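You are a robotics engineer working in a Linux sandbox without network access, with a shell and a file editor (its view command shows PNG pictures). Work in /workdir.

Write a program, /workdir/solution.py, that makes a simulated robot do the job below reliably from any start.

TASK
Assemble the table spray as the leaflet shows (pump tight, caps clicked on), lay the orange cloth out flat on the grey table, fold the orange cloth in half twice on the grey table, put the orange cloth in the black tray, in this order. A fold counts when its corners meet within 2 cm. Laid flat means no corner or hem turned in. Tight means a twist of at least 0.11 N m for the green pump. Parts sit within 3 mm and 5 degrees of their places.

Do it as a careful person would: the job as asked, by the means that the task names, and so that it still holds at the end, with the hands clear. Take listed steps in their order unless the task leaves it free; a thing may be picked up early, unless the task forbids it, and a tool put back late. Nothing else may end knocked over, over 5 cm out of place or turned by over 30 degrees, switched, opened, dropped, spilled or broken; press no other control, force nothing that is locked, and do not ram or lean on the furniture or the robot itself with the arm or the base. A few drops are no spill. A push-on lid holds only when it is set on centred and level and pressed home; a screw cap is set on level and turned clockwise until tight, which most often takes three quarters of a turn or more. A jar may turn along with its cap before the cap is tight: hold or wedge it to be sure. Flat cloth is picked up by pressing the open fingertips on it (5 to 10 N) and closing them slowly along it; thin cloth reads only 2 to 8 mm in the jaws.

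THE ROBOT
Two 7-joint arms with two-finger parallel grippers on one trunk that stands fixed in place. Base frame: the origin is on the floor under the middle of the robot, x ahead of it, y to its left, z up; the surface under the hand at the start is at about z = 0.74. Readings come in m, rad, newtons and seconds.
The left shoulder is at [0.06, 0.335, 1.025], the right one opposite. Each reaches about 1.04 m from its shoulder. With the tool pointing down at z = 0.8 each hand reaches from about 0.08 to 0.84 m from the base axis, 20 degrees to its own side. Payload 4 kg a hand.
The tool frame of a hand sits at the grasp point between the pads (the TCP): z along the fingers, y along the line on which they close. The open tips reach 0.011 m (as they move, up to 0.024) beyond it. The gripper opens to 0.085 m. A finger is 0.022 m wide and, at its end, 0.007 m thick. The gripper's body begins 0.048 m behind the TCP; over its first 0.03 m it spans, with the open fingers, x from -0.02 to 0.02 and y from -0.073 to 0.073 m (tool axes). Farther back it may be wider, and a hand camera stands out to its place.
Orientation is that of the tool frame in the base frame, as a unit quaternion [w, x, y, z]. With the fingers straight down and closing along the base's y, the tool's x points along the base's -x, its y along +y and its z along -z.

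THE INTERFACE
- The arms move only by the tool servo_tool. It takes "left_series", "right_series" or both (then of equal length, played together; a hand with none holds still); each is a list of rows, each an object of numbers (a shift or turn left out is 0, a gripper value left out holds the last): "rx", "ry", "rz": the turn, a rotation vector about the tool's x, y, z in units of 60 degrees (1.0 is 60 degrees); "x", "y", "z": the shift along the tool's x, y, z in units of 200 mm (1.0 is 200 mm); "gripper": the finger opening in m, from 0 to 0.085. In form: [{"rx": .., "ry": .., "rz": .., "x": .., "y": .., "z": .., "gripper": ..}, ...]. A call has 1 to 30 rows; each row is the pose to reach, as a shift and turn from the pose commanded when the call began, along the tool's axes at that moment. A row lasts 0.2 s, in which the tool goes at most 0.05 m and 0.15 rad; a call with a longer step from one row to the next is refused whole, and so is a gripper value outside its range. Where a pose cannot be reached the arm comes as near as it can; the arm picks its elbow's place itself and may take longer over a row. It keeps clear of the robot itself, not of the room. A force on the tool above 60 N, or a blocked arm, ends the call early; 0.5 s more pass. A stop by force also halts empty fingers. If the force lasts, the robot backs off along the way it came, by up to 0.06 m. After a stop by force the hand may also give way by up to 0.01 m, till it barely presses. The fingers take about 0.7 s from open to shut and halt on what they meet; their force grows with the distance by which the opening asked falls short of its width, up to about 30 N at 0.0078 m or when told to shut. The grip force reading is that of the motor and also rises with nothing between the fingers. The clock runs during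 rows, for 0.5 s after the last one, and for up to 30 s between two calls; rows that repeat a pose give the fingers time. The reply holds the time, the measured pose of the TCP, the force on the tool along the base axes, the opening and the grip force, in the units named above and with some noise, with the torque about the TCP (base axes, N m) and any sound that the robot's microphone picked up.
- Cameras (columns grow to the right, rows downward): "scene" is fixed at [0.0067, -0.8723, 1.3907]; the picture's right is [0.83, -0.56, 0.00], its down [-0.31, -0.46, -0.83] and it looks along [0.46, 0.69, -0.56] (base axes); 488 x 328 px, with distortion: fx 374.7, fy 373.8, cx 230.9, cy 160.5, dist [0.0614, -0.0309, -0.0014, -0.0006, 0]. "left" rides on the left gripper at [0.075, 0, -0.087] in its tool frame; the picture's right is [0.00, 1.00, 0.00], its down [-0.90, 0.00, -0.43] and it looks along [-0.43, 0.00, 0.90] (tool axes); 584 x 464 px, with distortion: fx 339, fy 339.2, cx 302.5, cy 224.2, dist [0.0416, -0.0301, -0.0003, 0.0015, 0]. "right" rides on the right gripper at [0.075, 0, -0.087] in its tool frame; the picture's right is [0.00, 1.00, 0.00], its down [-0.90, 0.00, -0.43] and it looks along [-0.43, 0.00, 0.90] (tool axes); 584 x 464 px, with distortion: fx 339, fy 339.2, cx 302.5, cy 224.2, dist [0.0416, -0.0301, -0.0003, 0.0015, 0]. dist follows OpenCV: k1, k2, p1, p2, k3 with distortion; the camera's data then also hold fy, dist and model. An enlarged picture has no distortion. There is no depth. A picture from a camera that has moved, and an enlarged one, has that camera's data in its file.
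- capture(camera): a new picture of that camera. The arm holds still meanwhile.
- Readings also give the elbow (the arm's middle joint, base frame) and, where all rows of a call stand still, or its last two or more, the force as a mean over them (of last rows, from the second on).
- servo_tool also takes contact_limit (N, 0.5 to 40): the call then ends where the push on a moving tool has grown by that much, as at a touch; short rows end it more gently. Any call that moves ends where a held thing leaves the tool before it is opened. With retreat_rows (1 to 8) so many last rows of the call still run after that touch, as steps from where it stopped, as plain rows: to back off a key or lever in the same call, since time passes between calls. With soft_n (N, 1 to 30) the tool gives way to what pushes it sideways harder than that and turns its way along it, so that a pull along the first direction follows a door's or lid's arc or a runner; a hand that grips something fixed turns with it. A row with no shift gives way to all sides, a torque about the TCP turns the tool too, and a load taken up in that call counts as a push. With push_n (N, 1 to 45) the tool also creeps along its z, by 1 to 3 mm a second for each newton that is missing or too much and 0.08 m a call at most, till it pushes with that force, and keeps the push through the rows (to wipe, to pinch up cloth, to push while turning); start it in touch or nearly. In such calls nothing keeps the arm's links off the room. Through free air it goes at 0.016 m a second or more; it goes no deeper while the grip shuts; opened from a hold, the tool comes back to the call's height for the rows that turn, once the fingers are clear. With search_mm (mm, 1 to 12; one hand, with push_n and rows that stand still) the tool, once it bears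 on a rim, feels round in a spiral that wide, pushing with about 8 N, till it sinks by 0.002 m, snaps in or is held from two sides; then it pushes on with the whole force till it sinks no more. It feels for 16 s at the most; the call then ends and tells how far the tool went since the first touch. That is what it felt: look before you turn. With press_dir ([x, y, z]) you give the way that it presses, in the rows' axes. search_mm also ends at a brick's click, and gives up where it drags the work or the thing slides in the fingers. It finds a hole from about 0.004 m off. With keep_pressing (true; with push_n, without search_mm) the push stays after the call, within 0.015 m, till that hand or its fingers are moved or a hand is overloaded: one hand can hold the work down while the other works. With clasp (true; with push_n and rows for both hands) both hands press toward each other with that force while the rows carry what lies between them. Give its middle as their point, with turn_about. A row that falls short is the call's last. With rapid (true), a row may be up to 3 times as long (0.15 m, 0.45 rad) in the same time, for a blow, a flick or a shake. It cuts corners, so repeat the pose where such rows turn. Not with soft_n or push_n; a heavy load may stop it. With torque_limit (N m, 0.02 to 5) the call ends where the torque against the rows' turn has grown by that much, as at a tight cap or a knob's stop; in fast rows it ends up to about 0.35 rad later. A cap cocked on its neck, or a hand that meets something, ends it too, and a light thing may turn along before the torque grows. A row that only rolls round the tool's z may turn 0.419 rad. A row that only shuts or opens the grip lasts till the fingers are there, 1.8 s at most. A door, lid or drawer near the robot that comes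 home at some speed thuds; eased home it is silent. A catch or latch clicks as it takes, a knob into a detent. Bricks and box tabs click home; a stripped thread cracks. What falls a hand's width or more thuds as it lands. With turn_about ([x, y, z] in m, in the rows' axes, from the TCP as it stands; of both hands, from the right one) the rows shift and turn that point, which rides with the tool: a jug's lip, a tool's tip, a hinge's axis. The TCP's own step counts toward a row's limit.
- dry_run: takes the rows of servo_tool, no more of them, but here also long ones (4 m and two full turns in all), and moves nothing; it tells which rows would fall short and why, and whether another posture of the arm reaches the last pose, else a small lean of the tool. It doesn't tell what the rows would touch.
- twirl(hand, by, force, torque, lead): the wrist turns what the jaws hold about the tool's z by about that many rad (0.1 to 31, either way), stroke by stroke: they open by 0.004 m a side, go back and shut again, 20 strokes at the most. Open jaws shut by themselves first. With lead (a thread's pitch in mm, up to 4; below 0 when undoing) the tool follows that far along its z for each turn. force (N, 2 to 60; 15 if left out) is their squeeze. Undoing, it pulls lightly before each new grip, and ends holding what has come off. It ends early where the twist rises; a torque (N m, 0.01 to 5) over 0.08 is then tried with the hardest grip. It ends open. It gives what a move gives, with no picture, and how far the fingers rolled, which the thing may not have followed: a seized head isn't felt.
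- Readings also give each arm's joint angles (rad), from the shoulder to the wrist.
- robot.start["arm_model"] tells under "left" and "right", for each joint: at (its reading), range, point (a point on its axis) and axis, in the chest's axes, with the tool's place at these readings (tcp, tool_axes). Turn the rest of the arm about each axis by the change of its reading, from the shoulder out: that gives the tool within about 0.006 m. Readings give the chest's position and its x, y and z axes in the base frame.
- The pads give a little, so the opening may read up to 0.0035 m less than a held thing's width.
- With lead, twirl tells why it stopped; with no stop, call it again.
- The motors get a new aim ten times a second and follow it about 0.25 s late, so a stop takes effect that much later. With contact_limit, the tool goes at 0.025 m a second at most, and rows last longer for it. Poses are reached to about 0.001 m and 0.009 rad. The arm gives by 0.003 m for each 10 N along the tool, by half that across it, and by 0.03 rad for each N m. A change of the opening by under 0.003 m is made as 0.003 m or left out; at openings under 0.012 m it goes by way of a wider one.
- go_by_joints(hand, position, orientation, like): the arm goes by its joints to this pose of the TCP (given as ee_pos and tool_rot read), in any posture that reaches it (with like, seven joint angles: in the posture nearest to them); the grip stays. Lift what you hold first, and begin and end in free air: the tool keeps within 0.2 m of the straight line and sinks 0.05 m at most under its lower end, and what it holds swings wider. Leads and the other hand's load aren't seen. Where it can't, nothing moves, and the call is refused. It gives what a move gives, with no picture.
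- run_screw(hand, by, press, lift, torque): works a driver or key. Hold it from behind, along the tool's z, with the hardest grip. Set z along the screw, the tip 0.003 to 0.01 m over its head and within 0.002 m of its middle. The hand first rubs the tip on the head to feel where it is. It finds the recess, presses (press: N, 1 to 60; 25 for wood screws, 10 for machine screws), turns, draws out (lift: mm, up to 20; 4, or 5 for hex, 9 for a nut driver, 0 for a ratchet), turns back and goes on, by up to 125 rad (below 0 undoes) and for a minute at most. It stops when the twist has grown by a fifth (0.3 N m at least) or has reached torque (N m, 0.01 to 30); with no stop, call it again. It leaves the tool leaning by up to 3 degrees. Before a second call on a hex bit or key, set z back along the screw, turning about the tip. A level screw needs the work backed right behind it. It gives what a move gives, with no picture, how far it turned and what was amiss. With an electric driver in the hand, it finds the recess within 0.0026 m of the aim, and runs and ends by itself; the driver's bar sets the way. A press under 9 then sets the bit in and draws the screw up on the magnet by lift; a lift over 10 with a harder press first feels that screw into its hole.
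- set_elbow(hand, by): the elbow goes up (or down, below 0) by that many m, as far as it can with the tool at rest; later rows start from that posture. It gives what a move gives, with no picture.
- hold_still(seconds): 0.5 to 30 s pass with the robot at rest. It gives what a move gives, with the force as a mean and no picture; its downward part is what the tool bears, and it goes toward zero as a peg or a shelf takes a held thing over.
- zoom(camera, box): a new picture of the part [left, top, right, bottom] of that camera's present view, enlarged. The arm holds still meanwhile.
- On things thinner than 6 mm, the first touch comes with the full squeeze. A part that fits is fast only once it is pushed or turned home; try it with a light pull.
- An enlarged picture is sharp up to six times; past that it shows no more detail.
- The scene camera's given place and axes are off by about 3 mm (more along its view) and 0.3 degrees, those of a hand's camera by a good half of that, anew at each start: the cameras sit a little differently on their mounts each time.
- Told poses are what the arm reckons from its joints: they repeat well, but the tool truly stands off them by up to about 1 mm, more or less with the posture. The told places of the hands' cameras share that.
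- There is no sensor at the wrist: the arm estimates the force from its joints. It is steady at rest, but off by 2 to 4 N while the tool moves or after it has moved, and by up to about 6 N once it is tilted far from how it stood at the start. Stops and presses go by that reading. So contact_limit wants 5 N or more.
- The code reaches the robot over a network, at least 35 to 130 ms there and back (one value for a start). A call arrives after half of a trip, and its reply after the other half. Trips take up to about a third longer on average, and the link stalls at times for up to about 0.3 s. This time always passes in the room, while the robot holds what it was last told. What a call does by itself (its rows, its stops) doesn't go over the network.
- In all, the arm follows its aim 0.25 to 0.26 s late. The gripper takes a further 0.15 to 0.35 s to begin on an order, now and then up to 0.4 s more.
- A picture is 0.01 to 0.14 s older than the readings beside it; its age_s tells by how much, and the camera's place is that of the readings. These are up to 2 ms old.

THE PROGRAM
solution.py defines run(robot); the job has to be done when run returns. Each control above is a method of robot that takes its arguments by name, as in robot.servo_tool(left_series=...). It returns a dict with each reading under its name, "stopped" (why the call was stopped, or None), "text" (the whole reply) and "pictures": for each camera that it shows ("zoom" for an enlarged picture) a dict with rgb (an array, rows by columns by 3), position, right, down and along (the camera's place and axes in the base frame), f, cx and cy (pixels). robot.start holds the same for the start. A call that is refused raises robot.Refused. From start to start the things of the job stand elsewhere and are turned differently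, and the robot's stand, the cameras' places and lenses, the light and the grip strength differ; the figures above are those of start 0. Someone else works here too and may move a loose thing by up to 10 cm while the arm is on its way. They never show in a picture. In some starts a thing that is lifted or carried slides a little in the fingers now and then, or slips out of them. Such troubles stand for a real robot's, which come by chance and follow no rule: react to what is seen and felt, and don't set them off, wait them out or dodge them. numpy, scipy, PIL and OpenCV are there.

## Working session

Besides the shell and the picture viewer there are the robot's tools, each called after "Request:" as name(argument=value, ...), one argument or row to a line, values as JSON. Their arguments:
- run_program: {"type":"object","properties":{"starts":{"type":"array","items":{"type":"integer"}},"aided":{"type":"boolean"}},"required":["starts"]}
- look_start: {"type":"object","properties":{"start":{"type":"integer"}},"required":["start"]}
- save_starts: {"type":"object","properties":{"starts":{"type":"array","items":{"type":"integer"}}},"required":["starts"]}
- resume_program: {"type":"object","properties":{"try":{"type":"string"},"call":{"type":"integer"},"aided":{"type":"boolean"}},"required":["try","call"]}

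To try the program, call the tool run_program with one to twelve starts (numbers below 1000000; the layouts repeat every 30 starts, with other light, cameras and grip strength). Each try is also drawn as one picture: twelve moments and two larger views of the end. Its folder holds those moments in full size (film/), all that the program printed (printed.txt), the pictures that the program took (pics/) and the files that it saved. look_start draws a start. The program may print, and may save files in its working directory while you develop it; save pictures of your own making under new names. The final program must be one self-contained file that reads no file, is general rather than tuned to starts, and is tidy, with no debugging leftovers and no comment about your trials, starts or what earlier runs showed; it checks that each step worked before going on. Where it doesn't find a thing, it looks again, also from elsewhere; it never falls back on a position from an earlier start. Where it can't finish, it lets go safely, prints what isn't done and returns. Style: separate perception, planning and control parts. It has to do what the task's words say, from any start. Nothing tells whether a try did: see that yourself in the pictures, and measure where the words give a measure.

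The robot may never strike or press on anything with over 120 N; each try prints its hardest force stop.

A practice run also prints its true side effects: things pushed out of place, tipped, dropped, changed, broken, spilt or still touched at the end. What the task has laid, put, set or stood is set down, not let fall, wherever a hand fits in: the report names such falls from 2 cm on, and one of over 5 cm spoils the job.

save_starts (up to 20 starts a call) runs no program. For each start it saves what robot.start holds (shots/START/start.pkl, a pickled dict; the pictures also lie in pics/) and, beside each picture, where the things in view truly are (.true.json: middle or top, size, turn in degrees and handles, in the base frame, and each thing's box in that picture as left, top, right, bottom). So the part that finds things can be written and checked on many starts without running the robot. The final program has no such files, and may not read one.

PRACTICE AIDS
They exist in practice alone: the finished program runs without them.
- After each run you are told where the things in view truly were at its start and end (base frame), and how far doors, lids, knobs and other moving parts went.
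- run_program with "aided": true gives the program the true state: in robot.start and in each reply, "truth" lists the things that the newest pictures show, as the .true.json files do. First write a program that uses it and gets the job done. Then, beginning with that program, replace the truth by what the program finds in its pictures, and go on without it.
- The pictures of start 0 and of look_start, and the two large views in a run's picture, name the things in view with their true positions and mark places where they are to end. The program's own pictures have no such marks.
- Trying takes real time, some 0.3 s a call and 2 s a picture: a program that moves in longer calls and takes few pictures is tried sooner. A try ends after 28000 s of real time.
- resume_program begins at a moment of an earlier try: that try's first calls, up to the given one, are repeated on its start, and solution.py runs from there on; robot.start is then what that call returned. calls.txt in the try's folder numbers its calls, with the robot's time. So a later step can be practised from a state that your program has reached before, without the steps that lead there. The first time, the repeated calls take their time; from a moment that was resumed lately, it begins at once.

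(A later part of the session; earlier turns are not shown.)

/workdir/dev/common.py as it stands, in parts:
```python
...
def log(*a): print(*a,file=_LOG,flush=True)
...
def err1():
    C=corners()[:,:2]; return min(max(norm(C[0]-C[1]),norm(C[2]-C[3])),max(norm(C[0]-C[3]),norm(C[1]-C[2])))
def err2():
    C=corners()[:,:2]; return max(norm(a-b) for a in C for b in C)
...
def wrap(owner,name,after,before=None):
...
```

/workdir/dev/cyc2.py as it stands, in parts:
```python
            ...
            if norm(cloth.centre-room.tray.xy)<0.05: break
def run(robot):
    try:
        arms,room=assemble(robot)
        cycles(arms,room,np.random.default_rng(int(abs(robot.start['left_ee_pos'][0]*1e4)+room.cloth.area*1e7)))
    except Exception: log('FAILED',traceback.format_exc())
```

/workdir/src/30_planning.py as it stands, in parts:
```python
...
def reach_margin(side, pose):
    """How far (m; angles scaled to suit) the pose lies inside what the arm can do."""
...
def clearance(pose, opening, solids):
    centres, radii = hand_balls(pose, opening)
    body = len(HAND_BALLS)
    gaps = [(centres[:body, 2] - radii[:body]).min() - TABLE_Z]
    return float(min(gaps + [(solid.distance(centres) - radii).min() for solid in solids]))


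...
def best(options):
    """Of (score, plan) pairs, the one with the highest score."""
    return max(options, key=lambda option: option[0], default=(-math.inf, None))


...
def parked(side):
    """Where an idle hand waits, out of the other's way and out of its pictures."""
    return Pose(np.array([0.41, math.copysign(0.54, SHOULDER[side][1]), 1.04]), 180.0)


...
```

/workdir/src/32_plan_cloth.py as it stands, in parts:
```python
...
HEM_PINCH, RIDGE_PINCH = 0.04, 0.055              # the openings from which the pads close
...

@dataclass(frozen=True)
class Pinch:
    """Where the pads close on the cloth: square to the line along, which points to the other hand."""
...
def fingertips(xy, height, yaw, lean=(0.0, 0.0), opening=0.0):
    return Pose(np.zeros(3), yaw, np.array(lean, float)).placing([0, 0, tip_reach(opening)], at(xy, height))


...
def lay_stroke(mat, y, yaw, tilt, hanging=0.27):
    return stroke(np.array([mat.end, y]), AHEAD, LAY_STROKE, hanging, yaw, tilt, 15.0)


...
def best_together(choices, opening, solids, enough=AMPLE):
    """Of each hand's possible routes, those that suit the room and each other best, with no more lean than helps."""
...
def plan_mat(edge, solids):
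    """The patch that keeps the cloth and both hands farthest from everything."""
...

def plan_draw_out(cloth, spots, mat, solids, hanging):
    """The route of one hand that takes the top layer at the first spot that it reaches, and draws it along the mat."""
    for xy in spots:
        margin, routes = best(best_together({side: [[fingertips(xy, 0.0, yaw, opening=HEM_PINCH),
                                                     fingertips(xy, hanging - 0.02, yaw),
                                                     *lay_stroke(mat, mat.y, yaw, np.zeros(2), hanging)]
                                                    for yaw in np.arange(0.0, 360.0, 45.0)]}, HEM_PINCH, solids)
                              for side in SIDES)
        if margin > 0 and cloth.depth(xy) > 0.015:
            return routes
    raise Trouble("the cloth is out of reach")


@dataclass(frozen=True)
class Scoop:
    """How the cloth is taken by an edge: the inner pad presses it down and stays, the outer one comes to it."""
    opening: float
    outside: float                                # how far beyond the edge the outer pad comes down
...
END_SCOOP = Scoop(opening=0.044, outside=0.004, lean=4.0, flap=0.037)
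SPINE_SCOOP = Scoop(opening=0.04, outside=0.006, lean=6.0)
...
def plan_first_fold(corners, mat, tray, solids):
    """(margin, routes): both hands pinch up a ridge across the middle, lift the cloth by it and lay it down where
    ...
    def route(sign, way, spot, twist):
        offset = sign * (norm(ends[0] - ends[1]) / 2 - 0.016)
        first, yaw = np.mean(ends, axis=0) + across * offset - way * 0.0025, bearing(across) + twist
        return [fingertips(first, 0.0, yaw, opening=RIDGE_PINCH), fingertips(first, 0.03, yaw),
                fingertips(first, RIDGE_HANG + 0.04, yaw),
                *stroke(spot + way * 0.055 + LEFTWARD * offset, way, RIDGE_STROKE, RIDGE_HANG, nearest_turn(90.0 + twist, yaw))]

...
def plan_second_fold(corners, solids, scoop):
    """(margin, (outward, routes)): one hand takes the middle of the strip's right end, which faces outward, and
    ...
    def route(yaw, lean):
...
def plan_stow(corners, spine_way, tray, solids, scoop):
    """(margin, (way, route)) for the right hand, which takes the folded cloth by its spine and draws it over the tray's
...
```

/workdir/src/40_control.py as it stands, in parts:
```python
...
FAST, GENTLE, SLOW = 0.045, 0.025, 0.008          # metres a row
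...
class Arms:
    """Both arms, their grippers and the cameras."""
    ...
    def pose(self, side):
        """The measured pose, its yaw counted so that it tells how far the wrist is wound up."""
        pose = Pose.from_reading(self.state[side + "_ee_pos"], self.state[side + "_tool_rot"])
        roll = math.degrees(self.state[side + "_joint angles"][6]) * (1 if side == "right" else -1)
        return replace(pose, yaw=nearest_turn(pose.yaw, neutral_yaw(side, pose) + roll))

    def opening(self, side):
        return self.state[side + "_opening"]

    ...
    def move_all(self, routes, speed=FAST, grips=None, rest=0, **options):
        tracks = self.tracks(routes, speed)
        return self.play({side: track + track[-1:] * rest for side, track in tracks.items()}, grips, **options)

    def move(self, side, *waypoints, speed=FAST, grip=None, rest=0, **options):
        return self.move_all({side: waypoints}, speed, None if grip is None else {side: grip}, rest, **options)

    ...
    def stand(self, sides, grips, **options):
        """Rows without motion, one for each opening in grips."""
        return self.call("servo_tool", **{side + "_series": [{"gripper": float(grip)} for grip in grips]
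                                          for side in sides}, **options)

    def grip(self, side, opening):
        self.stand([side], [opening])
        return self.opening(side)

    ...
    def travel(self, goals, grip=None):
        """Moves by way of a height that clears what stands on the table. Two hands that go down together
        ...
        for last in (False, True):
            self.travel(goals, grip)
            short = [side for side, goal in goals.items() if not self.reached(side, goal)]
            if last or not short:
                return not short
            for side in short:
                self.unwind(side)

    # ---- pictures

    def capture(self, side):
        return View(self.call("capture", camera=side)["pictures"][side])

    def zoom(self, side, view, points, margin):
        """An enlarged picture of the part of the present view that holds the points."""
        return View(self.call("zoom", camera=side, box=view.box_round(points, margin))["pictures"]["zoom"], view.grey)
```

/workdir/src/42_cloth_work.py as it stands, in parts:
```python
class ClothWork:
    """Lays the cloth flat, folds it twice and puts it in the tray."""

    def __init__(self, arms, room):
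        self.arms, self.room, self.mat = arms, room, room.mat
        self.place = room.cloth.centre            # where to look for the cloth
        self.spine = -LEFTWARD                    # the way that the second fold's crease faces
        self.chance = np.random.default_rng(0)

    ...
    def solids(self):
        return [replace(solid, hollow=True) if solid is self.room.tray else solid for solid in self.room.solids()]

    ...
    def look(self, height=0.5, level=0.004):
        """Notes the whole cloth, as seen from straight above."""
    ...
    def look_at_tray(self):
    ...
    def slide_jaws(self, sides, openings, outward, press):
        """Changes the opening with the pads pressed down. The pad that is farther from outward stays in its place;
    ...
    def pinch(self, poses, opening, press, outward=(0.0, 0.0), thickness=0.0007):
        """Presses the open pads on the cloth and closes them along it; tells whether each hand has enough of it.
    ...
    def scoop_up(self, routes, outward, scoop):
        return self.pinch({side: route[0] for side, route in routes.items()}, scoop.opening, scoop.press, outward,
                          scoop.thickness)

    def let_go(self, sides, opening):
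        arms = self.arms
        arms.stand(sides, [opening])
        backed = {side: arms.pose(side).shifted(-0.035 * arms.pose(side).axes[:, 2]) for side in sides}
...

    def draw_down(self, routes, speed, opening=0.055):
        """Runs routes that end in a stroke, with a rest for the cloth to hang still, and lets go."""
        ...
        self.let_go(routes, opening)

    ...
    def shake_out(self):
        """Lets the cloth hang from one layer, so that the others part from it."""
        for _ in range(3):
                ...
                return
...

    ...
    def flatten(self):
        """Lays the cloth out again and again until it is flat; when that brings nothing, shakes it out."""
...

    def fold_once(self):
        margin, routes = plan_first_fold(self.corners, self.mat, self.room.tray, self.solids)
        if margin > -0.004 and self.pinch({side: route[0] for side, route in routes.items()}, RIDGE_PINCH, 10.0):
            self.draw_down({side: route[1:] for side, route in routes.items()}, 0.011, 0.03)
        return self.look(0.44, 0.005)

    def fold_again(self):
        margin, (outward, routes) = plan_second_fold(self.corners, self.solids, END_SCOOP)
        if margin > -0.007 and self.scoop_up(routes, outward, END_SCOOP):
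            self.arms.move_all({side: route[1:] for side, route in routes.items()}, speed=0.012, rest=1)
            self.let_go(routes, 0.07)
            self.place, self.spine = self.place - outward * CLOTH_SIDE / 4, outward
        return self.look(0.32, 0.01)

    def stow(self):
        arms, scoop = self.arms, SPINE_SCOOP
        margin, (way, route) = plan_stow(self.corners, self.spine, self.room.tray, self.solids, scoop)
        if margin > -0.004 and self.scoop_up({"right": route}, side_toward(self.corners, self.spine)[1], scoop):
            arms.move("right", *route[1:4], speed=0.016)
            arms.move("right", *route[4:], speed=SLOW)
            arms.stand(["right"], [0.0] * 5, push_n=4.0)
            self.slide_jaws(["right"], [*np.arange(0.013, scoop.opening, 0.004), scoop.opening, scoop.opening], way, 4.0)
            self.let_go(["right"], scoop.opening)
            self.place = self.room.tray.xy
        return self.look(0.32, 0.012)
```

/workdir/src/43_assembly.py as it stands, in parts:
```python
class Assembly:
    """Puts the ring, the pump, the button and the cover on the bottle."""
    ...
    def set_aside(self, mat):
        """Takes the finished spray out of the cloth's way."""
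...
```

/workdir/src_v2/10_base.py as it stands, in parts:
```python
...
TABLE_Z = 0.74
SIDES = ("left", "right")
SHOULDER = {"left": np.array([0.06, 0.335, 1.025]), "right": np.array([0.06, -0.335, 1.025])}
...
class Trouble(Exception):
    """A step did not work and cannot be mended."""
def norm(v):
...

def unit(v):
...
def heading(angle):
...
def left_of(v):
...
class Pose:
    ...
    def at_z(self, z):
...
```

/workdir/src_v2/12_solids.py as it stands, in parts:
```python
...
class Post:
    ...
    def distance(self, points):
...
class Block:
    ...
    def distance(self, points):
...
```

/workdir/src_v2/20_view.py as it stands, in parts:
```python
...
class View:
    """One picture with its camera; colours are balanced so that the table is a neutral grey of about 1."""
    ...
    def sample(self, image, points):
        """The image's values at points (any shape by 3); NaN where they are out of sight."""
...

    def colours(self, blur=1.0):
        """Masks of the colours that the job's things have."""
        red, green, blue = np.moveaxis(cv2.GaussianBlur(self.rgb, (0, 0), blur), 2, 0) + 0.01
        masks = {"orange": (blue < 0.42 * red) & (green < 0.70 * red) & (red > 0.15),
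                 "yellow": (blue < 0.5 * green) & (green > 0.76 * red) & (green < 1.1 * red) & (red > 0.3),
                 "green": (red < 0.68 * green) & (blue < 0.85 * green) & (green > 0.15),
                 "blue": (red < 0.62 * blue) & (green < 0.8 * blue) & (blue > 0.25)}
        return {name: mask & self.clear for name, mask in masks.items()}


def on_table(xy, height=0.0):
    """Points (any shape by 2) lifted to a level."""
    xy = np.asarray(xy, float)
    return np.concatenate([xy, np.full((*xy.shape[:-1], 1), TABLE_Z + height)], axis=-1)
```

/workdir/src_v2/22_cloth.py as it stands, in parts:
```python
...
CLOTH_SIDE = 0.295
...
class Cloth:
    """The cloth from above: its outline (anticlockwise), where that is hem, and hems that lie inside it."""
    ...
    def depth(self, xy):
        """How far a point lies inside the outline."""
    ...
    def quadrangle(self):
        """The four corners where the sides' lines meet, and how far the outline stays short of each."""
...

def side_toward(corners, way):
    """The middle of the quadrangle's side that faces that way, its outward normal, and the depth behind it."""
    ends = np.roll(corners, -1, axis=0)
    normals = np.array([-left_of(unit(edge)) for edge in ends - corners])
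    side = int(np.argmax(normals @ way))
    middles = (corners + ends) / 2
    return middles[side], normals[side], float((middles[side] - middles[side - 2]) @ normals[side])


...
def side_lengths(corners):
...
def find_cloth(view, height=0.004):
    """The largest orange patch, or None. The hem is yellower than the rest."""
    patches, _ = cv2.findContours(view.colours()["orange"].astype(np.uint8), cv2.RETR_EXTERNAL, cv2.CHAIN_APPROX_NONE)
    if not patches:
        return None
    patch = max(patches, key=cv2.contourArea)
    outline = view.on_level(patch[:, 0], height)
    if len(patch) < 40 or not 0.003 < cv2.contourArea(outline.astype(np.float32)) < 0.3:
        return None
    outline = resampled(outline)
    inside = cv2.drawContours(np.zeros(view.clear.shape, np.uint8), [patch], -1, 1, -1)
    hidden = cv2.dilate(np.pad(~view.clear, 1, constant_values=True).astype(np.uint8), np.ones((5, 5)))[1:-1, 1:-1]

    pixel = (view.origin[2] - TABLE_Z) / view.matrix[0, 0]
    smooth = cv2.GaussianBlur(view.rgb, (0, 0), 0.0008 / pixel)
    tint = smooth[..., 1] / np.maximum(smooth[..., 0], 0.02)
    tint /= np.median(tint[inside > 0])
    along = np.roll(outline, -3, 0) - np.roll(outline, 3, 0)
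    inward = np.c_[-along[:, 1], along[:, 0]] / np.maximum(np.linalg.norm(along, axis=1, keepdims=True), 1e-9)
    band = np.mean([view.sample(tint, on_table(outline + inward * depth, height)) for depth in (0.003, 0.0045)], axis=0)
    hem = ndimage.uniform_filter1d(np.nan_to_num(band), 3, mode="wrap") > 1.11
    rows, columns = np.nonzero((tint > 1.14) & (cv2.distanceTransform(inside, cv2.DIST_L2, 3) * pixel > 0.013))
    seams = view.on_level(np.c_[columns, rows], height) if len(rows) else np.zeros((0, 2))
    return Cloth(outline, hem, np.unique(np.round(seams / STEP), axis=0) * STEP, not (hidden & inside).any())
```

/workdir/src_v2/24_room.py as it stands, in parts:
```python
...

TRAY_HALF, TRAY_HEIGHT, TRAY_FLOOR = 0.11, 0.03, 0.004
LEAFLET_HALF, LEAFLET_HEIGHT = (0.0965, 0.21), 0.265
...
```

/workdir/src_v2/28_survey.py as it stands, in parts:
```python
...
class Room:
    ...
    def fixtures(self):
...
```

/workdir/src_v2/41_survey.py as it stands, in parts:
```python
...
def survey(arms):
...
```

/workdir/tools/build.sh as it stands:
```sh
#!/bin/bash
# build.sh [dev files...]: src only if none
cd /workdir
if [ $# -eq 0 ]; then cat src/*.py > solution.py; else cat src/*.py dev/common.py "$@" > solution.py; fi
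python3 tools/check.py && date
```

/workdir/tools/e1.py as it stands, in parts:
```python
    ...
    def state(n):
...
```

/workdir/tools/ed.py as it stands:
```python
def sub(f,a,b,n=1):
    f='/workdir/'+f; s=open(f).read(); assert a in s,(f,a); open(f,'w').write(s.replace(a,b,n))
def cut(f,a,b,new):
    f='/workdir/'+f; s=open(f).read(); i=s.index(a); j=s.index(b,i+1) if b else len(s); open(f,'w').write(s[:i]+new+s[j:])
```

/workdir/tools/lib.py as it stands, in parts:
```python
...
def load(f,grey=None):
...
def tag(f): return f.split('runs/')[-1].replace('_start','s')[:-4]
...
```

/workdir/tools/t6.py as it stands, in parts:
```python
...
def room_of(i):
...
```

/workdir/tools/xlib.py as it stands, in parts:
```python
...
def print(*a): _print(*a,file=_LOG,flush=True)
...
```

View /workdir/v/a.png

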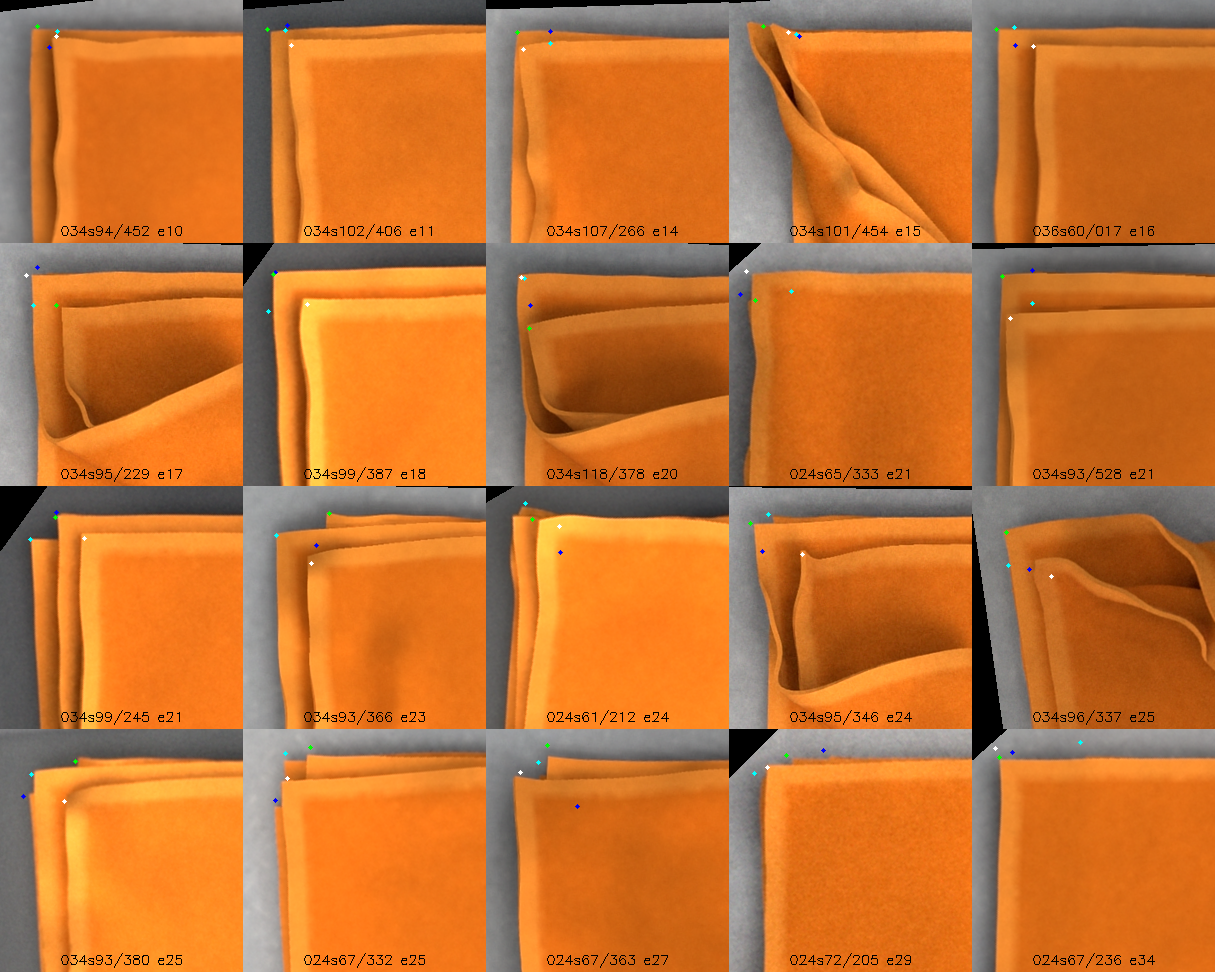

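```bash
cd /workdir && cat > tools/t36.py <<'E'
exec(open('/workdir/tools/lib.py').read())
mm=lambda a: np.round(np.array(a)*1000).astype(int).tolist()
D=pickle.load(open('/workdir/v/fold2.pkl','rb'))
out=[]
for f,t,c,C,e,s in D:
    if '024_' in f: continue
    pic,T,grey=pickle.load(open(f,'rb')); v=View(pic,grey)
    c=Cloth(*c); q,g=c.quadrangle()
    k=int(np.argmax(np.linalg.norm(q-c.outline[~c.hem].mean(0),axis=1)))
    kt=int(np.argmin(np.linalg.norm(q-C.mean(0),axis=1)))
    q=np.roll(q,-kt,0); feats=[]
    smooth=cv2.GaussianBlur(v.rgb,(0,0),0.0008/((v.origin[2]-TABLE_Z)/v.matrix[0,0])); tint=smooth[...,1]/np.maximum(smooth[...,0],0.02)
    u=unit(q[1]-q[0]); n=unit(q[3]-q[0]); gr=np.arange(0,0.11,0.001)
    im=v.sample(tint,on_table(q[0]+gr[:,None,None]*n+gr[None,:,None]*u,0.012)); im/=np.median(im[45:,45:])
    for a,b,I in ((1,3,im),(3,1,im.T)):
        prof=np.median(I[:45,32:55],axis=1); hi=prof[2:].max()
        deep=np.flatnonzero(prof>1+0.5*(hi-1))[-1]*0.001
        u=unit(q[a]-q[0]); n=left_of(u); n=n*np.sign(n@(q[b]-q[0]))
        feats+=[norm(q[b]-q[0]),deep,np.ptp(C@n),(hi-1)/10]
    Z=np.array(T['orange cloth']['own_corners'])
    est=math.hypot(*[max(feats[j+1]-0.007,2*(feats[j]-0.149),0.004) for j in (0,4)])
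    out.append((e,f,t,k==kt,feats,g[kt],len(c.seams),side_lengths(q),est,max(norm(a-b) for a in Z for b in Z)))
for e,f,t,ok,fe,g,ns,sl,est,e3 in sorted(out,key=lambda o:o[-2]):
    print(tag(f)[:-5],t[4:],'est',mm(est),'err',mm(e),mm(e3),'' if ok else 'WRONG',mm(fe[:4]),mm(fe[4:]),'gap',mm(g),ns,mm(sl[1:3]))
E
python3 tools/t36.py
```

```text
034s101/454 f2 est 6 err 15 26  [149, 8, 4, 19] [148, 7, 14, 103] gap 0 292 [147, 135]
034s107/266 f2 est 6 err 14 18  [147, 2, 7, 52] [151, 12, 13, 18] gap 2 2 [150, 149]
034s101/468 st est 8 err 13 15  [150, 8, 4, 19] [152, 14, 12, 19] gap 0 92 [144, 151]
034s102/392 f2 est 8 err 14 21  [145, 14, 12, 18] [148, 9, 11, 16] gap 2 10 [149, 146]
034s101/259 st est 9 err 12 15  [146, 10, 5, 19] [153, 15, 12, 22] gap 3 89 [144, 149]
034s102/406 st est 9 err 11 17  [148, 11, 8, 19] [152, 15, 9, 17] gap 2 113 [143, 146]
034s110/293 st est 11 err 14 16  [149, 17, 14, 19] [147, 8, 4, 19] gap 3 104 [145, 145]
029s60/015 f2 est 11 err 9 16  [147, 13, 9, 18] [152, 16, 7, 18] gap 2 88 [147, 147]
028s60/020 f2 est 11 err 14 23  [151, 12, 12, 17] [149, 17, 12, 17] gap 1 156 [148, 147]
034s94/452 f2 est 11 err 10 15  [150, 12, 8, 18] [150, 17, 8, 16] gap 1 76 [147, 148]
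027s60/018 f2 est 12 err 12 18  [146, 13, 7, 18] [150, 17, 11, 19] gap 2 165 [147, 147]
032s60/028 st est 12 err 14 20  [148, 10, 8, 19] [152, 18, 14, 17] gap 1 180 [143, 148]
034s99/231 f2 est 12 err 15 18  [147, 17, 14, 20] [148, 14, 7, 19] gap 1 147 [148, 148]
034s94/467 st est 13 err 11 16  [150, 10, 5, 20] [154, 19, 11, 24] gap 2 155 [148, 147]
034s95/346 f2 est 13 err 24 26  [149, 19, 16, 21] [150, 3, 21, 100] gap 3 385 [147, 148]
034s95/229 f2 est 13 err 17 19  [149, 19, 15, 18] [151, 2, 12, 53] gap 2 386 [148, 150]
029s60/028 st est 13 err 13 20  [151, 13, 9, 20] [149, 19, 12, 16] gap 4 238 [145, 146]
034s101/245 f2 est 14 err 19 21  [145, 13, 7, 20] [155, 13, 19, 20] gap 4 73 [149, 157]
034s110/279 f2 est 14 err 16 16  [152, 20, 16, 17] [145, 8, 3, 28] gap 1 116 [147, 150]
034s93/542 st est 14 err 14 16  [149, 18, 13, 31] [152, 16, 9, 18] gap 3 359 [149, 152]
034s110/491 st est 14 err 14 18  [151, 19, 12, 19] [150, 15, 7, 19] gap 1 225 [146, 145]
034s110/477 f2 est 15 err 14 21  [150, 21, 14, 21] [150, 12, 5, 24] gap 1 206 [149, 150]
034s118/378 f2 est 15 err 20 24  [146, 21, 20, 26] [152, 2, 3, 60] gap 2 385 [149, 150]
032s60/015 f2 est 15 err 14 16  [147, 13, 7, 19] [156, 18, 13, 18] gap 2 180 [149, 149]
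034s107/280 st est 15 err 10 10  [149, 8, 3, 20] [156, 16, 9, 18] gap 2 109 [150, 152]
034s93/528 f2 est 16 err 21 22  [152, 22, 19, 20] [150, 10, 12, 20] gap 2 229 [151, 151]
034s99/387 st est 16 err 18 24  [151, 18, 15, 19] [150, 18, 15, 19] gap 2 347 [147, 149]
036s60/017 f2 est 16 err 16 16  [147, 14, 7, 20] [154, 21, 15, 19] gap 0 250 [148, 148]
034s107/463 st est 16 err 19 24  [154, 20, 16, 20] [153, 16, 13, 20] gap 2 337 [149, 151]
034s99/373 f2 est 16 err 19 25  [150, 20, 16, 19] [147, 16, 14, 22] gap 0 291 [148, 149]
034s93/380 st est 16 err 25 26  [151, 17, 16, 23] [150, 20, 22, 27] gap 6 285 [146, 146]
034s95/475 f2 est 17 err 16 20  [148, 12, 10, 19] [148, 23, 16, 17] gap 3 180 [147, 146]
034s94/309 f2 est 17 err 19 20  [146, 13, 10, 21] [157, 3, 19, 36] gap 3 146 [149, 148]
034s118/392 st est 17 err 19 22  [152, 23, 18, 20] [151, 14, 7, 19] gap 3 337 [149, 150]
036s60/030 st est 18 err 18 21  [149, 12, 8, 20] [155, 24, 17, 19] gap 0 225 [145, 147]
034s96/351 st est 19 err 15 18  [157, 17, 13, 19] [149, 18, 13, 19] gap 3 352 [149, 149]
034s99/245 st est 19 err 21 22  [148, 14, 11, 20] [158, 25, 21, 20] gap 10 301 [148, 147]
033s60/015 f2 est 19 err 20 20  [146, 18, 13, 21] [156, 23, 17, 20] gap 1 315 [149, 147]
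034s110/393 st est 20 err 20 21  [155, 25, 20, 21] [151, 15, 9, 18] gap 5 326 [144, 142]
034s107/449 f2 est 22 err 19 21  [149, 19, 14, 20] [158, 8, 11, 107] gap 8 288 [148, 139]
034s115/523 st est 22 err 22 22  [150, 4, 14, 17] [160, 25, 21, 22] gap 8 151 [145, 148]
034s95/243 st est 22 err 19 21  [155, 18, 17, 21] [153, 25, 18, 19] gap 5 286 [144, 150]
034s115/509 f2 est 22 err 21 21  [146, 6, 12, 19] [160, 27, 20, 25] gap 6 122 [151, 148]
034s95/360 st est 24 err 31 34  [154, 21, 17, 19] [153, 27, 31, 19] gap 11 490 [152, 150]
034s93/366 f2 est 25 err 23 23  [149, 19, 20, 19] [160, 20, 21, 21] gap 8 255 [149, 149]
034s94/324 st est 25 err 24 26  [151, 13, 11, 20] [159, 31, 24, 17] gap 4 163 [148, 148]
031s60/028 st est 25 err 25 27  [149, 18, 13, 20] [160, 30, 24, 20] gap 5 274 [149, 146]
031s60/015 f2 est 26 err 24 26  [147, 20, 15, 18] [160, 7, 22, 100] gap 6 306 [147, 148]
034s95/489 st est 27 err 29 31  [154, 10, 12, 19] [159, 32, 27, 17] gap 10 282 [146, 153]
034s110/379 f2 est 27 err 20 24  [162, 24, 19, 22] [147, 15, 8, 18] gap 2 235 [147, 150]
034s96/337 f2 est 28 err 25 36  [159, 33, 18, 19] [147, 17, 16, 28] gap 6 472 [139, 150]
034s99/627 f2 est 30 err 46 46  [149, 28, 45, 34] [148, 28, 13, 23] gap 6 360 [150, 146]
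034s101/363 f2 est 50 err 30 34  [156, 28, 23, 23] [172, 3, 16, 102] gap 12 399 [149, 145]
```

```bash
cd /workdir && cat > /tmp/e.py <<'E'
exec(open('/workdir/tools/ed.py').read())
sub('src/22_cloth.py','''def side_toward(corners, way):''','''def lies_halved(cloth):
    """Whether it is a strip as long as the cloth and half as wide, with the hems of both layers together."""
    sides = np.sort(side_lengths(cloth.quadrangle()[0]))
    return bool(cloth.whole and 0.135 < sides[0] and sides[1] < 0.154 and 0.283 < sides[2] and sides[3] < 0.309
                and len(cloth.seams) < 150)


def corner_spread(cloth):
    """About how far apart the corners of the twice folded cloth lie. A top layer that ends short shows its hem inside
    the outline; a lower one that does leaves the stack longer than half the cloth."""
    corners, gaps = cloth.quadrangle()
    if not cloth.whole or cloth.hem.mean() > 0.8 or side_lengths(corners).min() < 0.137:
        return math.inf
    free = int(np.argmax(np.linalg.norm(corners - cloth.outline[~cloth.hem].mean(axis=0), axis=1)))
    sides, offsets = corners[[free - 1, free - 3]] - corners[free], []
    for side, other in (sides, sides[::-1]):
        along, deep = np.array([unit(side), unit(other)]) @ (cloth.seams - corners[free]).T
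        deep = deep[(along > np.maximum(deep, 0.03)) & (along < 0.07)]
        offsets.append(max(np.percentile(deep, 85) - 0.0055 if len(deep) > 5 else 0.005, 2 * norm(other) - 0.298))
    return max(math.hypot(*offsets), 3 * gaps[free])


def lies_in(cloth, tray):
    return bool(cloth.whole and tray.distance(on_table(cloth.outline, -0.02)).max() < -0.004)


def side_toward(corners, way):''')
sub('src/24_room.py','TRAY_HALF, TRAY_HEIGHT, TRAY_FLOOR = 0.11, 0.03, 0.004','TRAY_HALF, TRAY_HEIGHT = 0.11, 0.03')
cut('src/20_view.py','    def colours(self','def on_table','''    def orange(self):
        red, green, blue = np.moveaxis(cv2.GaussianBlur(self.rgb, (0, 0), 1.0), 2, 0) + 0.01
        return (blue < 0.42 * red) & (green < 0.70 * red) & (red > 0.15) & self.clear


''')
sub('src/22_cloth.py','view.colours()["orange"]','view.orange()')
E
python3 /tmp/e.py; grep -n "colours(" src/*; cat > tools/t36.py <<'E'
exec(open('/workdir/tools/lib.py').read())
mm=lambda a: np.round(np.array(a)*1000).astype(int).tolist()
D=pickle.load(open('/workdir/v/fold2.pkl','rb'))
out=[]
for f,t,c,C,e,s in D:
    if '024_' in f: continue
    c=Cloth(*c); out.append((min(corner_spread(c),0.099),e))
print(' '.join('%d:%d'%tuple(mm(o)) for o in sorted(out)))
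E
python3 tools/t36.py
```

```text
7:14 7:14 10:13 11:14 11:9 11:12 11:11 12:10 13:12 13:19 13:16 13:15 14:14 14:11 14:14 15:14 15:21 15:10 16:14 16:13 17:14 17:19 17:16 17:14 18:16 19:19 19:19 19:18 19:19 20:20 21:15 21:18 21:25 23:21 24:20 25:22 26:23 26:19 28:20 29:25 30:21 30:29 32:31 32:24 37:46 44:25 51:19 59:30 62:17 69:20 70:24 71:24 99:15
```

```bash
cd /workdir && cat > /tmp/e.py <<'E'
exec(open('/workdir/tools/ed.py').read())
sub('src/42_cloth_work.py','''class ClothWork:''','''SPREADS = (0.014, 0.014, 0.015, 0.015, 0.016, 0.017, 0.018, 0.02)    # of the corners, that will do in each round


class ClothWork:''')
cut('src/42_cloth_work.py','    def fold_once(self):',None,'''    def fold_once(self):
        margin, routes = plan_first_fold(self.corners, self.mat, self.room.tray, self.solids)
        if margin > -0.004 and self.pinch({side: route[0] for side, route in routes.items()}, RIDGE_PINCH, 10.0):
            self.draw_down({side: route[1:] for side, route in routes.items()}, 0.011, 0.03)
        return self.look(0.44, 0.005)

    def fold_again(self):
        margin, (outward, routes) = plan_second_fold(self.corners, self.solids, END_SCOOP)
        if margin > -0.007 and self.scoop_up(routes, outward, END_SCOOP):
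            self.arms.move_all({side: route[1:] for side, route in routes.items()}, speed=0.012, rest=1)
            self.let_go(routes, 0.07)
            self.place, self.spine = self.place - outward * CLOTH_SIDE / 4, outward
            return self.look(0.32, 0.01)
        return self.look(0.44, 0.005)

    def stow(self):
        arms, scoop = self.arms, SPINE_SCOOP
        self.look_at_tray()
        margin, (way, route) = plan_stow(self.corners, self.spine, self.room.tray, self.solids, scoop)
        if margin > -0.004 and self.scoop_up({"right": route}, side_toward(self.corners, self.spine)[1], scoop):
            arms.move("right", *route[1:4], speed=0.016)
            arms.move("right", *route[4:], speed=SLOW)
            arms.stand(["right"], [0.0] * 5, push_n=4.0)
            self.slide_jaws(["right"], [*np.arange(0.013, scoop.opening, 0.004), scoop.opening, scoop.opening], way, 4.0)
            self.let_go(["right"], scoop.opening)
            self.look_at_tray()
            self.place, self.spine = self.room.tray.xy, way
        return self.look(0.32, 0.012)

    def fold_and_stow(self, spread):
        """Goes from flat to put away; a step that leaves the cloth as it was is done again. Tells whether all went well."""
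        def quartered(cloth):
            return corner_spread(cloth) < spread

        def stowed(cloth):
            return corner_spread(cloth) < spread + 0.002 and lies_in(cloth, self.room.tray)

        for step, ready, done in ((self.fold_once, lies_flat, lies_halved), (self.fold_again, lies_halved, quartered),
                                  (self.stow, quartered, stowed)):
            for _ in range(3):
                if done(step()) or not ready(self.room.cloth):
                    break
            if not done(self.room.cloth):
                return False
        return True

    def run(self):
        for spread in SPREADS:
            self.flatten()
            if self.fold_and_stow(spread):
                return
            if spread < SPREADS[-1]:
                self.shake_out()
        raise Trouble("the corners of the folds do not meet")


''')
open('/workdir/src/00_head.py','w').write('''"""Assembles the table spray, lays the cloth flat, folds it twice and puts it in the tray.

The file has four parts: geometry; perception, which turns pictures into places and shapes; planning, which turns
those into poses; and control, which moves the arms and checks each step before it goes on.
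"""
''')
open('/workdir/src/50_job.py','w').write('''def run(robot):
    arms = Arms(robot)
    undone = ["assembling the spray", "laying the cloth flat, folding it twice and putting it in the tray"]
    try:
        room = survey(arms)
        room.mat = plan_mat(room.edge, room.fixtures())
        assembly = Assembly(arms, room)
        assembly.run()
        undone.pop(0)
        assembly.set_aside(room.mat)
        room.mat = plan_mat(room.edge, room.solids())
        ClothWork(arms, room).run()
        print("The spray is assembled, and the cloth lies in the tray, folded twice.")
    except (Trouble, robot.Refused) as trouble:
        print(f"Stopped: {trouble}. Not done: {'; '.join(undone)}.")
    arms.withdraw()
''')
sub('src/40_control.py','''    # ---- pictures
''','''    def withdraw(self):
        """Sets down what the hands may still hold, opens them and parks them."""
        try:
            for side in SIDES:
                if 0.0007 < self.opening(side) < 0.045 and self.state[side + "_finger_force"] > 10:
                    self.move(side, self.pose(side).at_z(TABLE_Z + 0.04), speed=SLOW, contact_limit=6)
                    self.grip(side, self.opening(side) + 0.03)
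            self.travel({side: parked(side) for side in SIDES})
        except self.robot.Refused as refusal:
            print(f"The hands stay where they are: {refusal}")

    # ---- pictures
''')
E
python3 /tmp/e.py; cat tools/check.py; cat dev/cyc2.py; tail -c 300 src/41_survey.py | cat -A | tail -4; grep -h "" runs/034_start101/printed.txt | head
```

```text
import dis,builtins,os,sys,tempfile,types
src=open('/workdir/solution.py').read(); os.chdir(tempfile.mkdtemp())
code=compile(src,'solution.py','exec'); m=types.ModuleType('sol'); sys.modules['sol']=m; G=m.__dict__; exec(code,G)
attrs=set(); used=set()
def walk(c):
    for i in dis.get_instructions(c):
        if i.opname=='LOAD_GLOBAL' and i.argval not in G and not hasattr(builtins,i.argval): print('UNDEFINED',i.argval,'in',c.co_name)
    for k in c.co_consts:
        if hasattr(k,'co_code'): walk(k)
walk(code); assert 'run' in G
import traceback
LIMIT=1150
F1,F2=FIRST_FOLD,SECOND_FOLD
def pick(rng,base,**opts): return replace(base,**{k:float(rng.choice(v)) for k,v in opts.items()})
def cycles(arms,room,rng):
    global FIRST_FOLD,SECOND_FOLD
    W=ClothWork(arms,room); W.look_at_tray(); log('TRAY',room.tray)
    for k in range(9):
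        if k:
            if arms.state['time_s']>LIMIT: return
            CTX.update(stage='undo'); W.shake_out()
        CTX.clear(); CTX.update(cycle=k,stage='lay'); W.flatten(); ASIDE[0]=0.0
        FIRST_FOLD=pick(rng,F1,inset=[0.018,0.035],arc=[0.28,0.38])
        CTX.update(stage='f1',knack=FIRST_FOLD.__dict__)
        for _ in range(2):
            cloth=W.fold_once(); CTX['way']=W.spine; SEEN('f1',cloth); log('ERR1',mm(err1()),FIRST_FOLD)
            if not lies_flat(cloth): break
        if err1()>0.022: continue
        SECOND_FOLD=pick(rng,F2,opening=[0.04,0.044],arc=[0.3,0.4]); SECOND_FOLD=replace(SECOND_FOLD,flap=SECOND_FOLD.opening-0.011)
        a=float(rng.choice([0,0.015,0.03])); ASIDE[0]=-a*np.sign(W.spine[0])
        CTX.update(stage='f2',knack=dict(SECOND_FOLD.__dict__,aside=a),way1=W.spine)
        for _ in range(2):
            cloth=W.fold_again(); CTX['way']=W.spine; SEEN('f2',cloth); log('ERR2',mm(err2()),a,SECOND_FOLD)
            if cloth.area<0.04: break
        if err2()>0.03: continue
        CTX.update(stage='st',way0=W.spine)
        for _ in range(2):
            cloth=W.stow(); CTX['way']=W.spine; SEEN('st',cloth); log('ERRS',mm(err2()),mm(cloth.centre-room.tray.xy),arms.state['time_s'])
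            if norm(cloth.centre-room.tray.xy)<0.05: break
def run(robot):
    try:
        arms,room=assemble(robot)
        cycles(arms,room,np.random.default_rng(int(abs(robot.start['left_ee_pos'][0]*1e4)+room.cloth.area*1e7)))
    except Exception: log('FAILED',traceback.format_exc())
                return room$
    raise Trouble("not all of the job's things are to be seen")$
$
$
```

```bash
cd /workdir && cat tools/t12.py; cat tools/res.sh; ls runs/034_start101/ | grep -v pkl; grep -l "out of reach" runs/034*/log.txt; grep -h -B3 -A12 FAILED runs/034*/log.txt | cut -c1-200 | grep -E "Trouble|SEEN|FAILED"
```

```text
__name__='x'
exec(open('/workdir/tools/t6.py').read())
import time
for i in range(30):
    room=room_of(i)
    if room is None: print(i,'-'); continue
    S=room.fixtures(); t=time.time(); mat=plan_mat(room.edge,S); c=mat.centre; S[1]=replace(S[1],hollow=True)
    sq=np.array([(x, y) for x in np.linspace(-1, 1, 7) for y in np.linspace(-1, 1, 7)]) * CLOTH_SIDE / 2
    s=f"{i:2d} e{room.edge:.2f} c{np.round(c,2)} room {[round(1000*float(x.distance(on_table(c+sq,0.005)).min())) for x in room.fixtures()]} top {1000*(c[0]-0.1475-room.edge):.0f}"
    m,r=plan_first_fold(rectangle(c,0.295,0.295),mat,room.tray,S); way=unit((r["left"][-1].p-r["left"][-4].p)[:2]); c2=(r['left'][-1].p[:2]+r['right'][-1].p[:2])/2-way*0.055
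    s+=f" || {way[0]} {c2[0]-c[0]:+.2f} f1 {m*1000:+.0f}"
    m,(o,r)=plan_second_fold(rectangle(c2,0.147,0.295),S,END_SCOOP); s+=f" f2 {m*1000:+.0f} {list(r)[0][0]} {[round(norm(x[-1].lean)) for x in r.values()]}"
    m,(w,r)=plan_stow(rectangle(c2+LEFTWARD*0.074,0.147,0.147),-LEFTWARD,room.tray,S,SPINE_SCOOP); s+=f" st {m*1000:+.0f} {bearing(w):.0f} to {bearing(r[3].p-r[2].p):.0f}/{norm(r[3].p-r[2].p):.2f}"
    print(s,'%.1f'%(time.time()-t))
cd /workdir; for n in "$@"; do for d in runs/${n}_*; do echo "== $d"; grep "^RESULT\|^MARK\|PLAN\|^SEEN f2\|^SEEN st\|^ERR" $d/log.txt | cut -c1-220; grep -B1 "^MARK pinched" $d/log.txt | grep -o "o0.[0-9]* g" | tr '\n' ' '; echo; done; done
calls.txt
data.jsonl
film
film.png
log.txt
pics
printed.txt
solution.py
runs/034_start101/log.txt
runs/034_start102/log.txt
runs/034_start107/log.txt
runs/034_start110/log.txt
runs/034_start115/log.txt
runs/034_start118/log.txt
runs/034_start93/log.txt
runs/034_start94/log.txt
runs/034_start95/log.txt
runs/034_start96/log.txt
runs/034_start99/log.txt
SEEN st sides [148, 152, 143, 146] gaps [0, 2, 2, 2] area 0.0217 hem 0.50 113 True tc 3 | true [8, 11, 7, 2] 0.26
FAILED Traceback (most recent call last):
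FAILED Traceback (most recent call last):
```

```bash
cd /workdir && cat tools/t6.py | head -20; cat > tools/t38.py <<'E'
__name__='x'
exec(open('/workdir/tools/t6.py').read())
import time
for i in range(30):
    room=room_of(i)
    if room is None: continue
    S=room.fixtures(); mat=plan_mat(room.edge,S); S[1]=replace(S[1],hollow=True); t=room.tray
    ms=[]
    for a in (45,135,225,315):
        xy=t.xy+heading(t.angle+a)*0.062
        m,r=best(best_together({side: [[fingertips(xy, 0.0, yaw, opening=HEM_PINCH), fingertips(xy, 0.3, yaw), *lay_stroke(mat, mat.y, yaw, np.zeros(2), 0.32)] for yaw in np.arange(0.0, 360.0, 45.0)]}, HEM_PINCH, S) for side in SIDES)
        ms.append(round(m*1000))
    print(i,np.round(t.xy,2),ms,end=' | ')
E
python3 tools/t38.py
```

```text
exec(open('/workdir/tools/lib.py').read())
from layouts import things
NM=dict(zip(PARTS,("white mister bottle","yellow neck ring","green pump","spray button","blue cover")))
def room_of(i):
    T=things(i)
    for f in glob.glob(f'runs/01[2-4]_start{i}/*.pkl')[:12]:
        for k,x in pickle.load(open(f,'rb'))[1].items():
            if k!='orange cloth': T.setdefault(k,x)
    if any(n not in T for n in [*NM.values(),'cloth tray','grey table','orange cloth']): return None
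    e=T['grey table']['top'][0]-0.35
    l=T.get('leaflet',dict(centre=[e+0.5,T['grey table']['top'][1]+0.05],yaw=-90)); t=T['cloth tray']
    r=Room(e,T["grey table"]["top"][1]+0.6,Block(np.array(l['centre'][:2]),l['yaw']+90,LEAFLET_HALF,0.265,0.57),Block(np.array(t['top'][:2]),t['yaw'],(0.11,0.11),0.03))
    c=np.array(T['orange cloth']['corners'])[:,:2]; c=c.mean(0)+(c-c.mean(0))*1.15
    r.cloth=Cloth(resampled(np.vstack([np.linspace(a,b,30) for a,b in zip(c,np.roll(c,-1,0))])),None,None,True)
    for p,n in NM.items(): r.note(p,np.array(T[n]['centre'][:2]))
    return r
if __name__=='__main__':
  for i in range(30):
    room=room_of(i)
    if room is None: print(i,'-'); continue
0 [ 0.38 -0.45] [11, 11, 11, 11] | 1 [ 0.56 -0.31] [8, 8, 8, 8] | 2 [ 0.47 -0.36] [9, 9, 9, 9] | 3 [ 0.36 -0.36] [12, 12, 12, -10] | 4 [ 0.49 -0.4 ] [10, 10, 10, 10] | 5 [ 0.44 -0.28] [9, 9, 9, 9] | 6 [ 0.38 -0.27] [10, 10, 10, 10] | 7 [ 0.41 -0.23] [11, 11, 11, 11] | 8 [ 0.61 -0.48] [10, 10, 10, 10] | 9 [ 0.44 -0.27] [12, 12, 12, 12] | 10 [ 0.55 -0.38] [12, 12, 12, 12] | 11 [ 0.39 -0.24] [11, 11, 11, 11] | 12 [ 0.54 -0.26] [-39, -39, -39, -39] | 13 [ 0.33 -0.28] [12, 12, 12, -25] | 14 [ 0.47 -0.3 ] [15, 15, 15, 15] | 15 [ 0.53 -0.3 ] [11, 11, 11, 11] | 16 [ 0.45 -0.26] [13, 13, 13, 13] | 17 [ 0.62 -0.3 ] [4, 4, 4, 4] | 18 [ 0.51 -0.43] [12, 12, 12, 12] | 20 [ 0.42 -0.32] [15, 15, 15, 15] | 21 [ 0.56 -0.24] [4, 4, 4, 4] | 22 [ 0.47 -0.24] [13, 13, 13, 13] | 23 [ 0.33 -0.24] [11, 11, 11, -6] | 24 [ 0.48 -0.36] [8, 8, 8, 8] | 25 [ 0.62 -0.32] [7, 7, 7, 7] | 26 [ 0.44 -0.45] [9, 9, 9, 9] | 27 [ 0.39 -0.4 ] [14, 14, 14, 14] | 28 [ 0.68 -0.36] [-42, -16, 8, 8] | 29 [ 0.46 -0.35] [8, 8, 8, 8] | 
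```

```bash
cd /workdir && cat > /tmp/t.py <<'E'
__name__='x'
exec(open('/workdir/tools/t6.py').read())
for i in (12,17,21):
    room=room_of(i); S=room.fixtures(); mat=plan_mat(room.edge,S); print(mat,room.edge,room.stand,room.leaflet)
    for y in (0,-0.07,0.07):
      for side in SIDES:
        print(y,side,[[round(1000*min(reach_margin(side,p),clearance(p,HEM_PINCH,S)-0.005)) for p in lay_stroke(mat,mat.y+y,yaw,np.zeros(2),0.32)[::4]] for yaw in range(0,360,45)])
E
python3 /tmp/t.py
```

```text
Mat(end=np.float64(0.6350000000000001), y=np.float64(0.16500000000000042)) 0.33000000000000007 [0.713 0.402] Block(xy=array([0.82 , 0.033]), angle=-3.0, half=(0.0965, 0.21), height=0.265, slope=0.57, hollow=False)
0 left [[17, -3], [40, 62], [40, 60], [40, 63], [40, 54], [40, 62], [40, 60], [1, 21]]
0 right [[-21, -39], [-21, -39], [-21, -39], [-21, -39], [-21, -39], [-21, -39], [-21, -39], [-21, -39]]
-0.07 left [[34, 9], [39, 59], [39, 57], [39, 60], [39, 51], [39, 59], [39, 57], [-16, 9]]
-0.07 right [[13, 4], [-23, -20], [13, 4], [13, 4], [13, 4], [13, 4], [13, 4], [13, 4]]
0.07 left [[-3, -16], [38, 65], [38, 63], [38, 66], [38, 57], [38, 57], [38, 61], [21, 34]]
0.07 right [[-50, -87], [-50, -87], [-50, -87], [-50, -87], [-50, -87], [-50, -87], [-50, -87], [-50, -87]]
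Mat(end=np.float64(0.6950000000000001), y=np.float64(2.7755575615628914e-16)) 0.33000000000000007 [0.638 0.218] Block(xy=array([0.86 , 0.138]), angle=9.0, half=(0.0965, 0.21), height=0.265, slope=0.57, hollow=False)
0 left [[17, 4], [17, 4], [17, 4], [17, 4], [17, 4], [17, 4], [17, 4], [-26, -2]]
0 right [[17, 4], [-26, -2], [17, 4], [17, 4], [17, 4], [17, 4], [17, 4], [17, 4]]
-0.07 left [[0, -31], [0, -31], [0, -31], [0, -31], [0, -31], [0, -31], [0, -31], [-36, -31]]
-0.07 right [[26, 9], [-13, 9], [26, 34], [26, 34], [26, 32], [26, 34], [26, 34], [26, 34]]
0.07 left [[26, 9], [26, 34], [26, 34], [26, 34], [26, 34], [26, 34], [26, 34], [-13, 9]]
0.07 right [[0, -31], [-36, -31], [0, -31], [0, -31], [0, -31], [0, -31], [0, -31], [0, -31]]
Mat(end=np.float64(0.6500000000000001), y=np.float64(0.07500000000000034)) 0.33000000000000007 [0.635 0.325] Block(xy=array([0.83, 0.14]), angle=0, half=(0.0965, 0.21), height=0.265, slope=0.57, hollow=False)
0 left [[36, 12], [36, 52], [36, 50], [36, 52], [36, 44], [36, 52], [36, 50], [-18, 6]]
0 right [[14, 4], [-28, -16], [14, 4], [14, 4], [14, 4], [14, 4], [14, 4], [14, 4]]
-0.07 left [[29, 22], [29, 46], [29, 46], [29, 46], [29, 44], [29, 46], [29, 46], [-32, -4]]
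-0.07 right [[28, 24], [-33, -6], [28, 41], [28, 41], [28, 41], [28, 41], [28, 41], [28, 41]]
0.07 left [[20, 0], [38, 52], [38, 50], [38, 52], [38, 44], [38, 52], [38, 48], [-2, 18]]
0.07 right [[-15, -38], [-19, -38], [-15, -38], [-15, -38], [-15, -38], [-15, -38], [-15, -38], [-15, -38]]
```

```bash
cd /workdir && cat > /tmp/e.py <<'E'
exec(open('/workdir/tools/ed.py').read())
cut('src/32_plan_cloth.py','def plan_draw_out','@dataclass(frozen=True)\nclass Scoop','''def plan_draw_out(cloth, spots, mat, solids, hanging):
    """The route of one hand that takes the top layer at the first spot that it reaches, and draws it along the mat:
    down the middle if it can, else nearer to its own side."""
    def choices(side, xy, aside):
        y = mat.y + math.copysign(aside, SHOULDER[side][1])
        return {side: [[fingertips(xy, 0.0, yaw, opening=HEM_PINCH), fingertips(xy, hanging - 0.02, yaw),
                        *lay_stroke(mat, y, yaw, np.zeros(2), hanging)] for yaw in np.arange(0.0, 360.0, 45.0)]}

    for xy in (xy for xy in spots if cloth.depth(xy) > 0.015):
        for aside in (0.0, 0.09):
            margin, routes = best(best_together(choices(side, xy, aside), HEM_PINCH, solids) for side in SIDES)
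            if margin > 0:
                return routes
    raise Trouble("the cloth is out of reach")


''')
E
python3 /tmp/e.py
cat > dev/b1.py <<'E'
LIMIT=1150
VARIANTS=[dict(opening=0.044,lean=6.5,flap=0.031),dict(opening=0.052,lean=6.0,flap=0.042),dict(opening=0.056,lean=4.0,flap=0.048)]
_rng=[None]
def _choose(W):
    global END_SCOOP
    if _rng[0] is None: _rng[0]=np.random.default_rng(int(W.room.cloth.area*1e8))
    v=VARIANTS[_rng[0].integers(len(VARIANTS))]; END_SCOOP=replace(END_SCOOP,**v); CTX['variant']=v; log('VARIANT',v)
wrap(ClothWork,'fold_again',lambda c,W:log('F2',CTX['variant'],'est',mm(min(0.099,corner_spread(c))),'true',mm(err2())),_choose)
wrap(ClothWork,'stow',lambda c,W:log('ST est',mm(min(0.099,corner_spread(c))),'true',mm(err2()),lies_in(c,W.room.tray)))
wrap(ClothWork,'fold_once',lambda c,W:log('F1',lies_halved(c),'true',mm(err1())))
def _more(W):
    SPREADS_=(0.02,)*9
    for k in range(9):
        if k:
            if W.arms.state['time_s']>LIMIT: return
            W.shake_out()
        CTX.update(cycle=k); W.flatten(); log('ROUND',k,W.fold_and_stow(0.021),W.arms.state['time_s'])
ClothWork.run=_more
_run=run
def run(robot):
    try: _run(robot)
    except Exception: log('FAILED',traceback.format_exc()); print('FAILED')
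E
tools/build.sh dev/b1.py; awk 'length>120' src/*.py | wc -l;  awk 'length>130' src/*.py
```

```text
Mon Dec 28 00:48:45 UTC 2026
19
```

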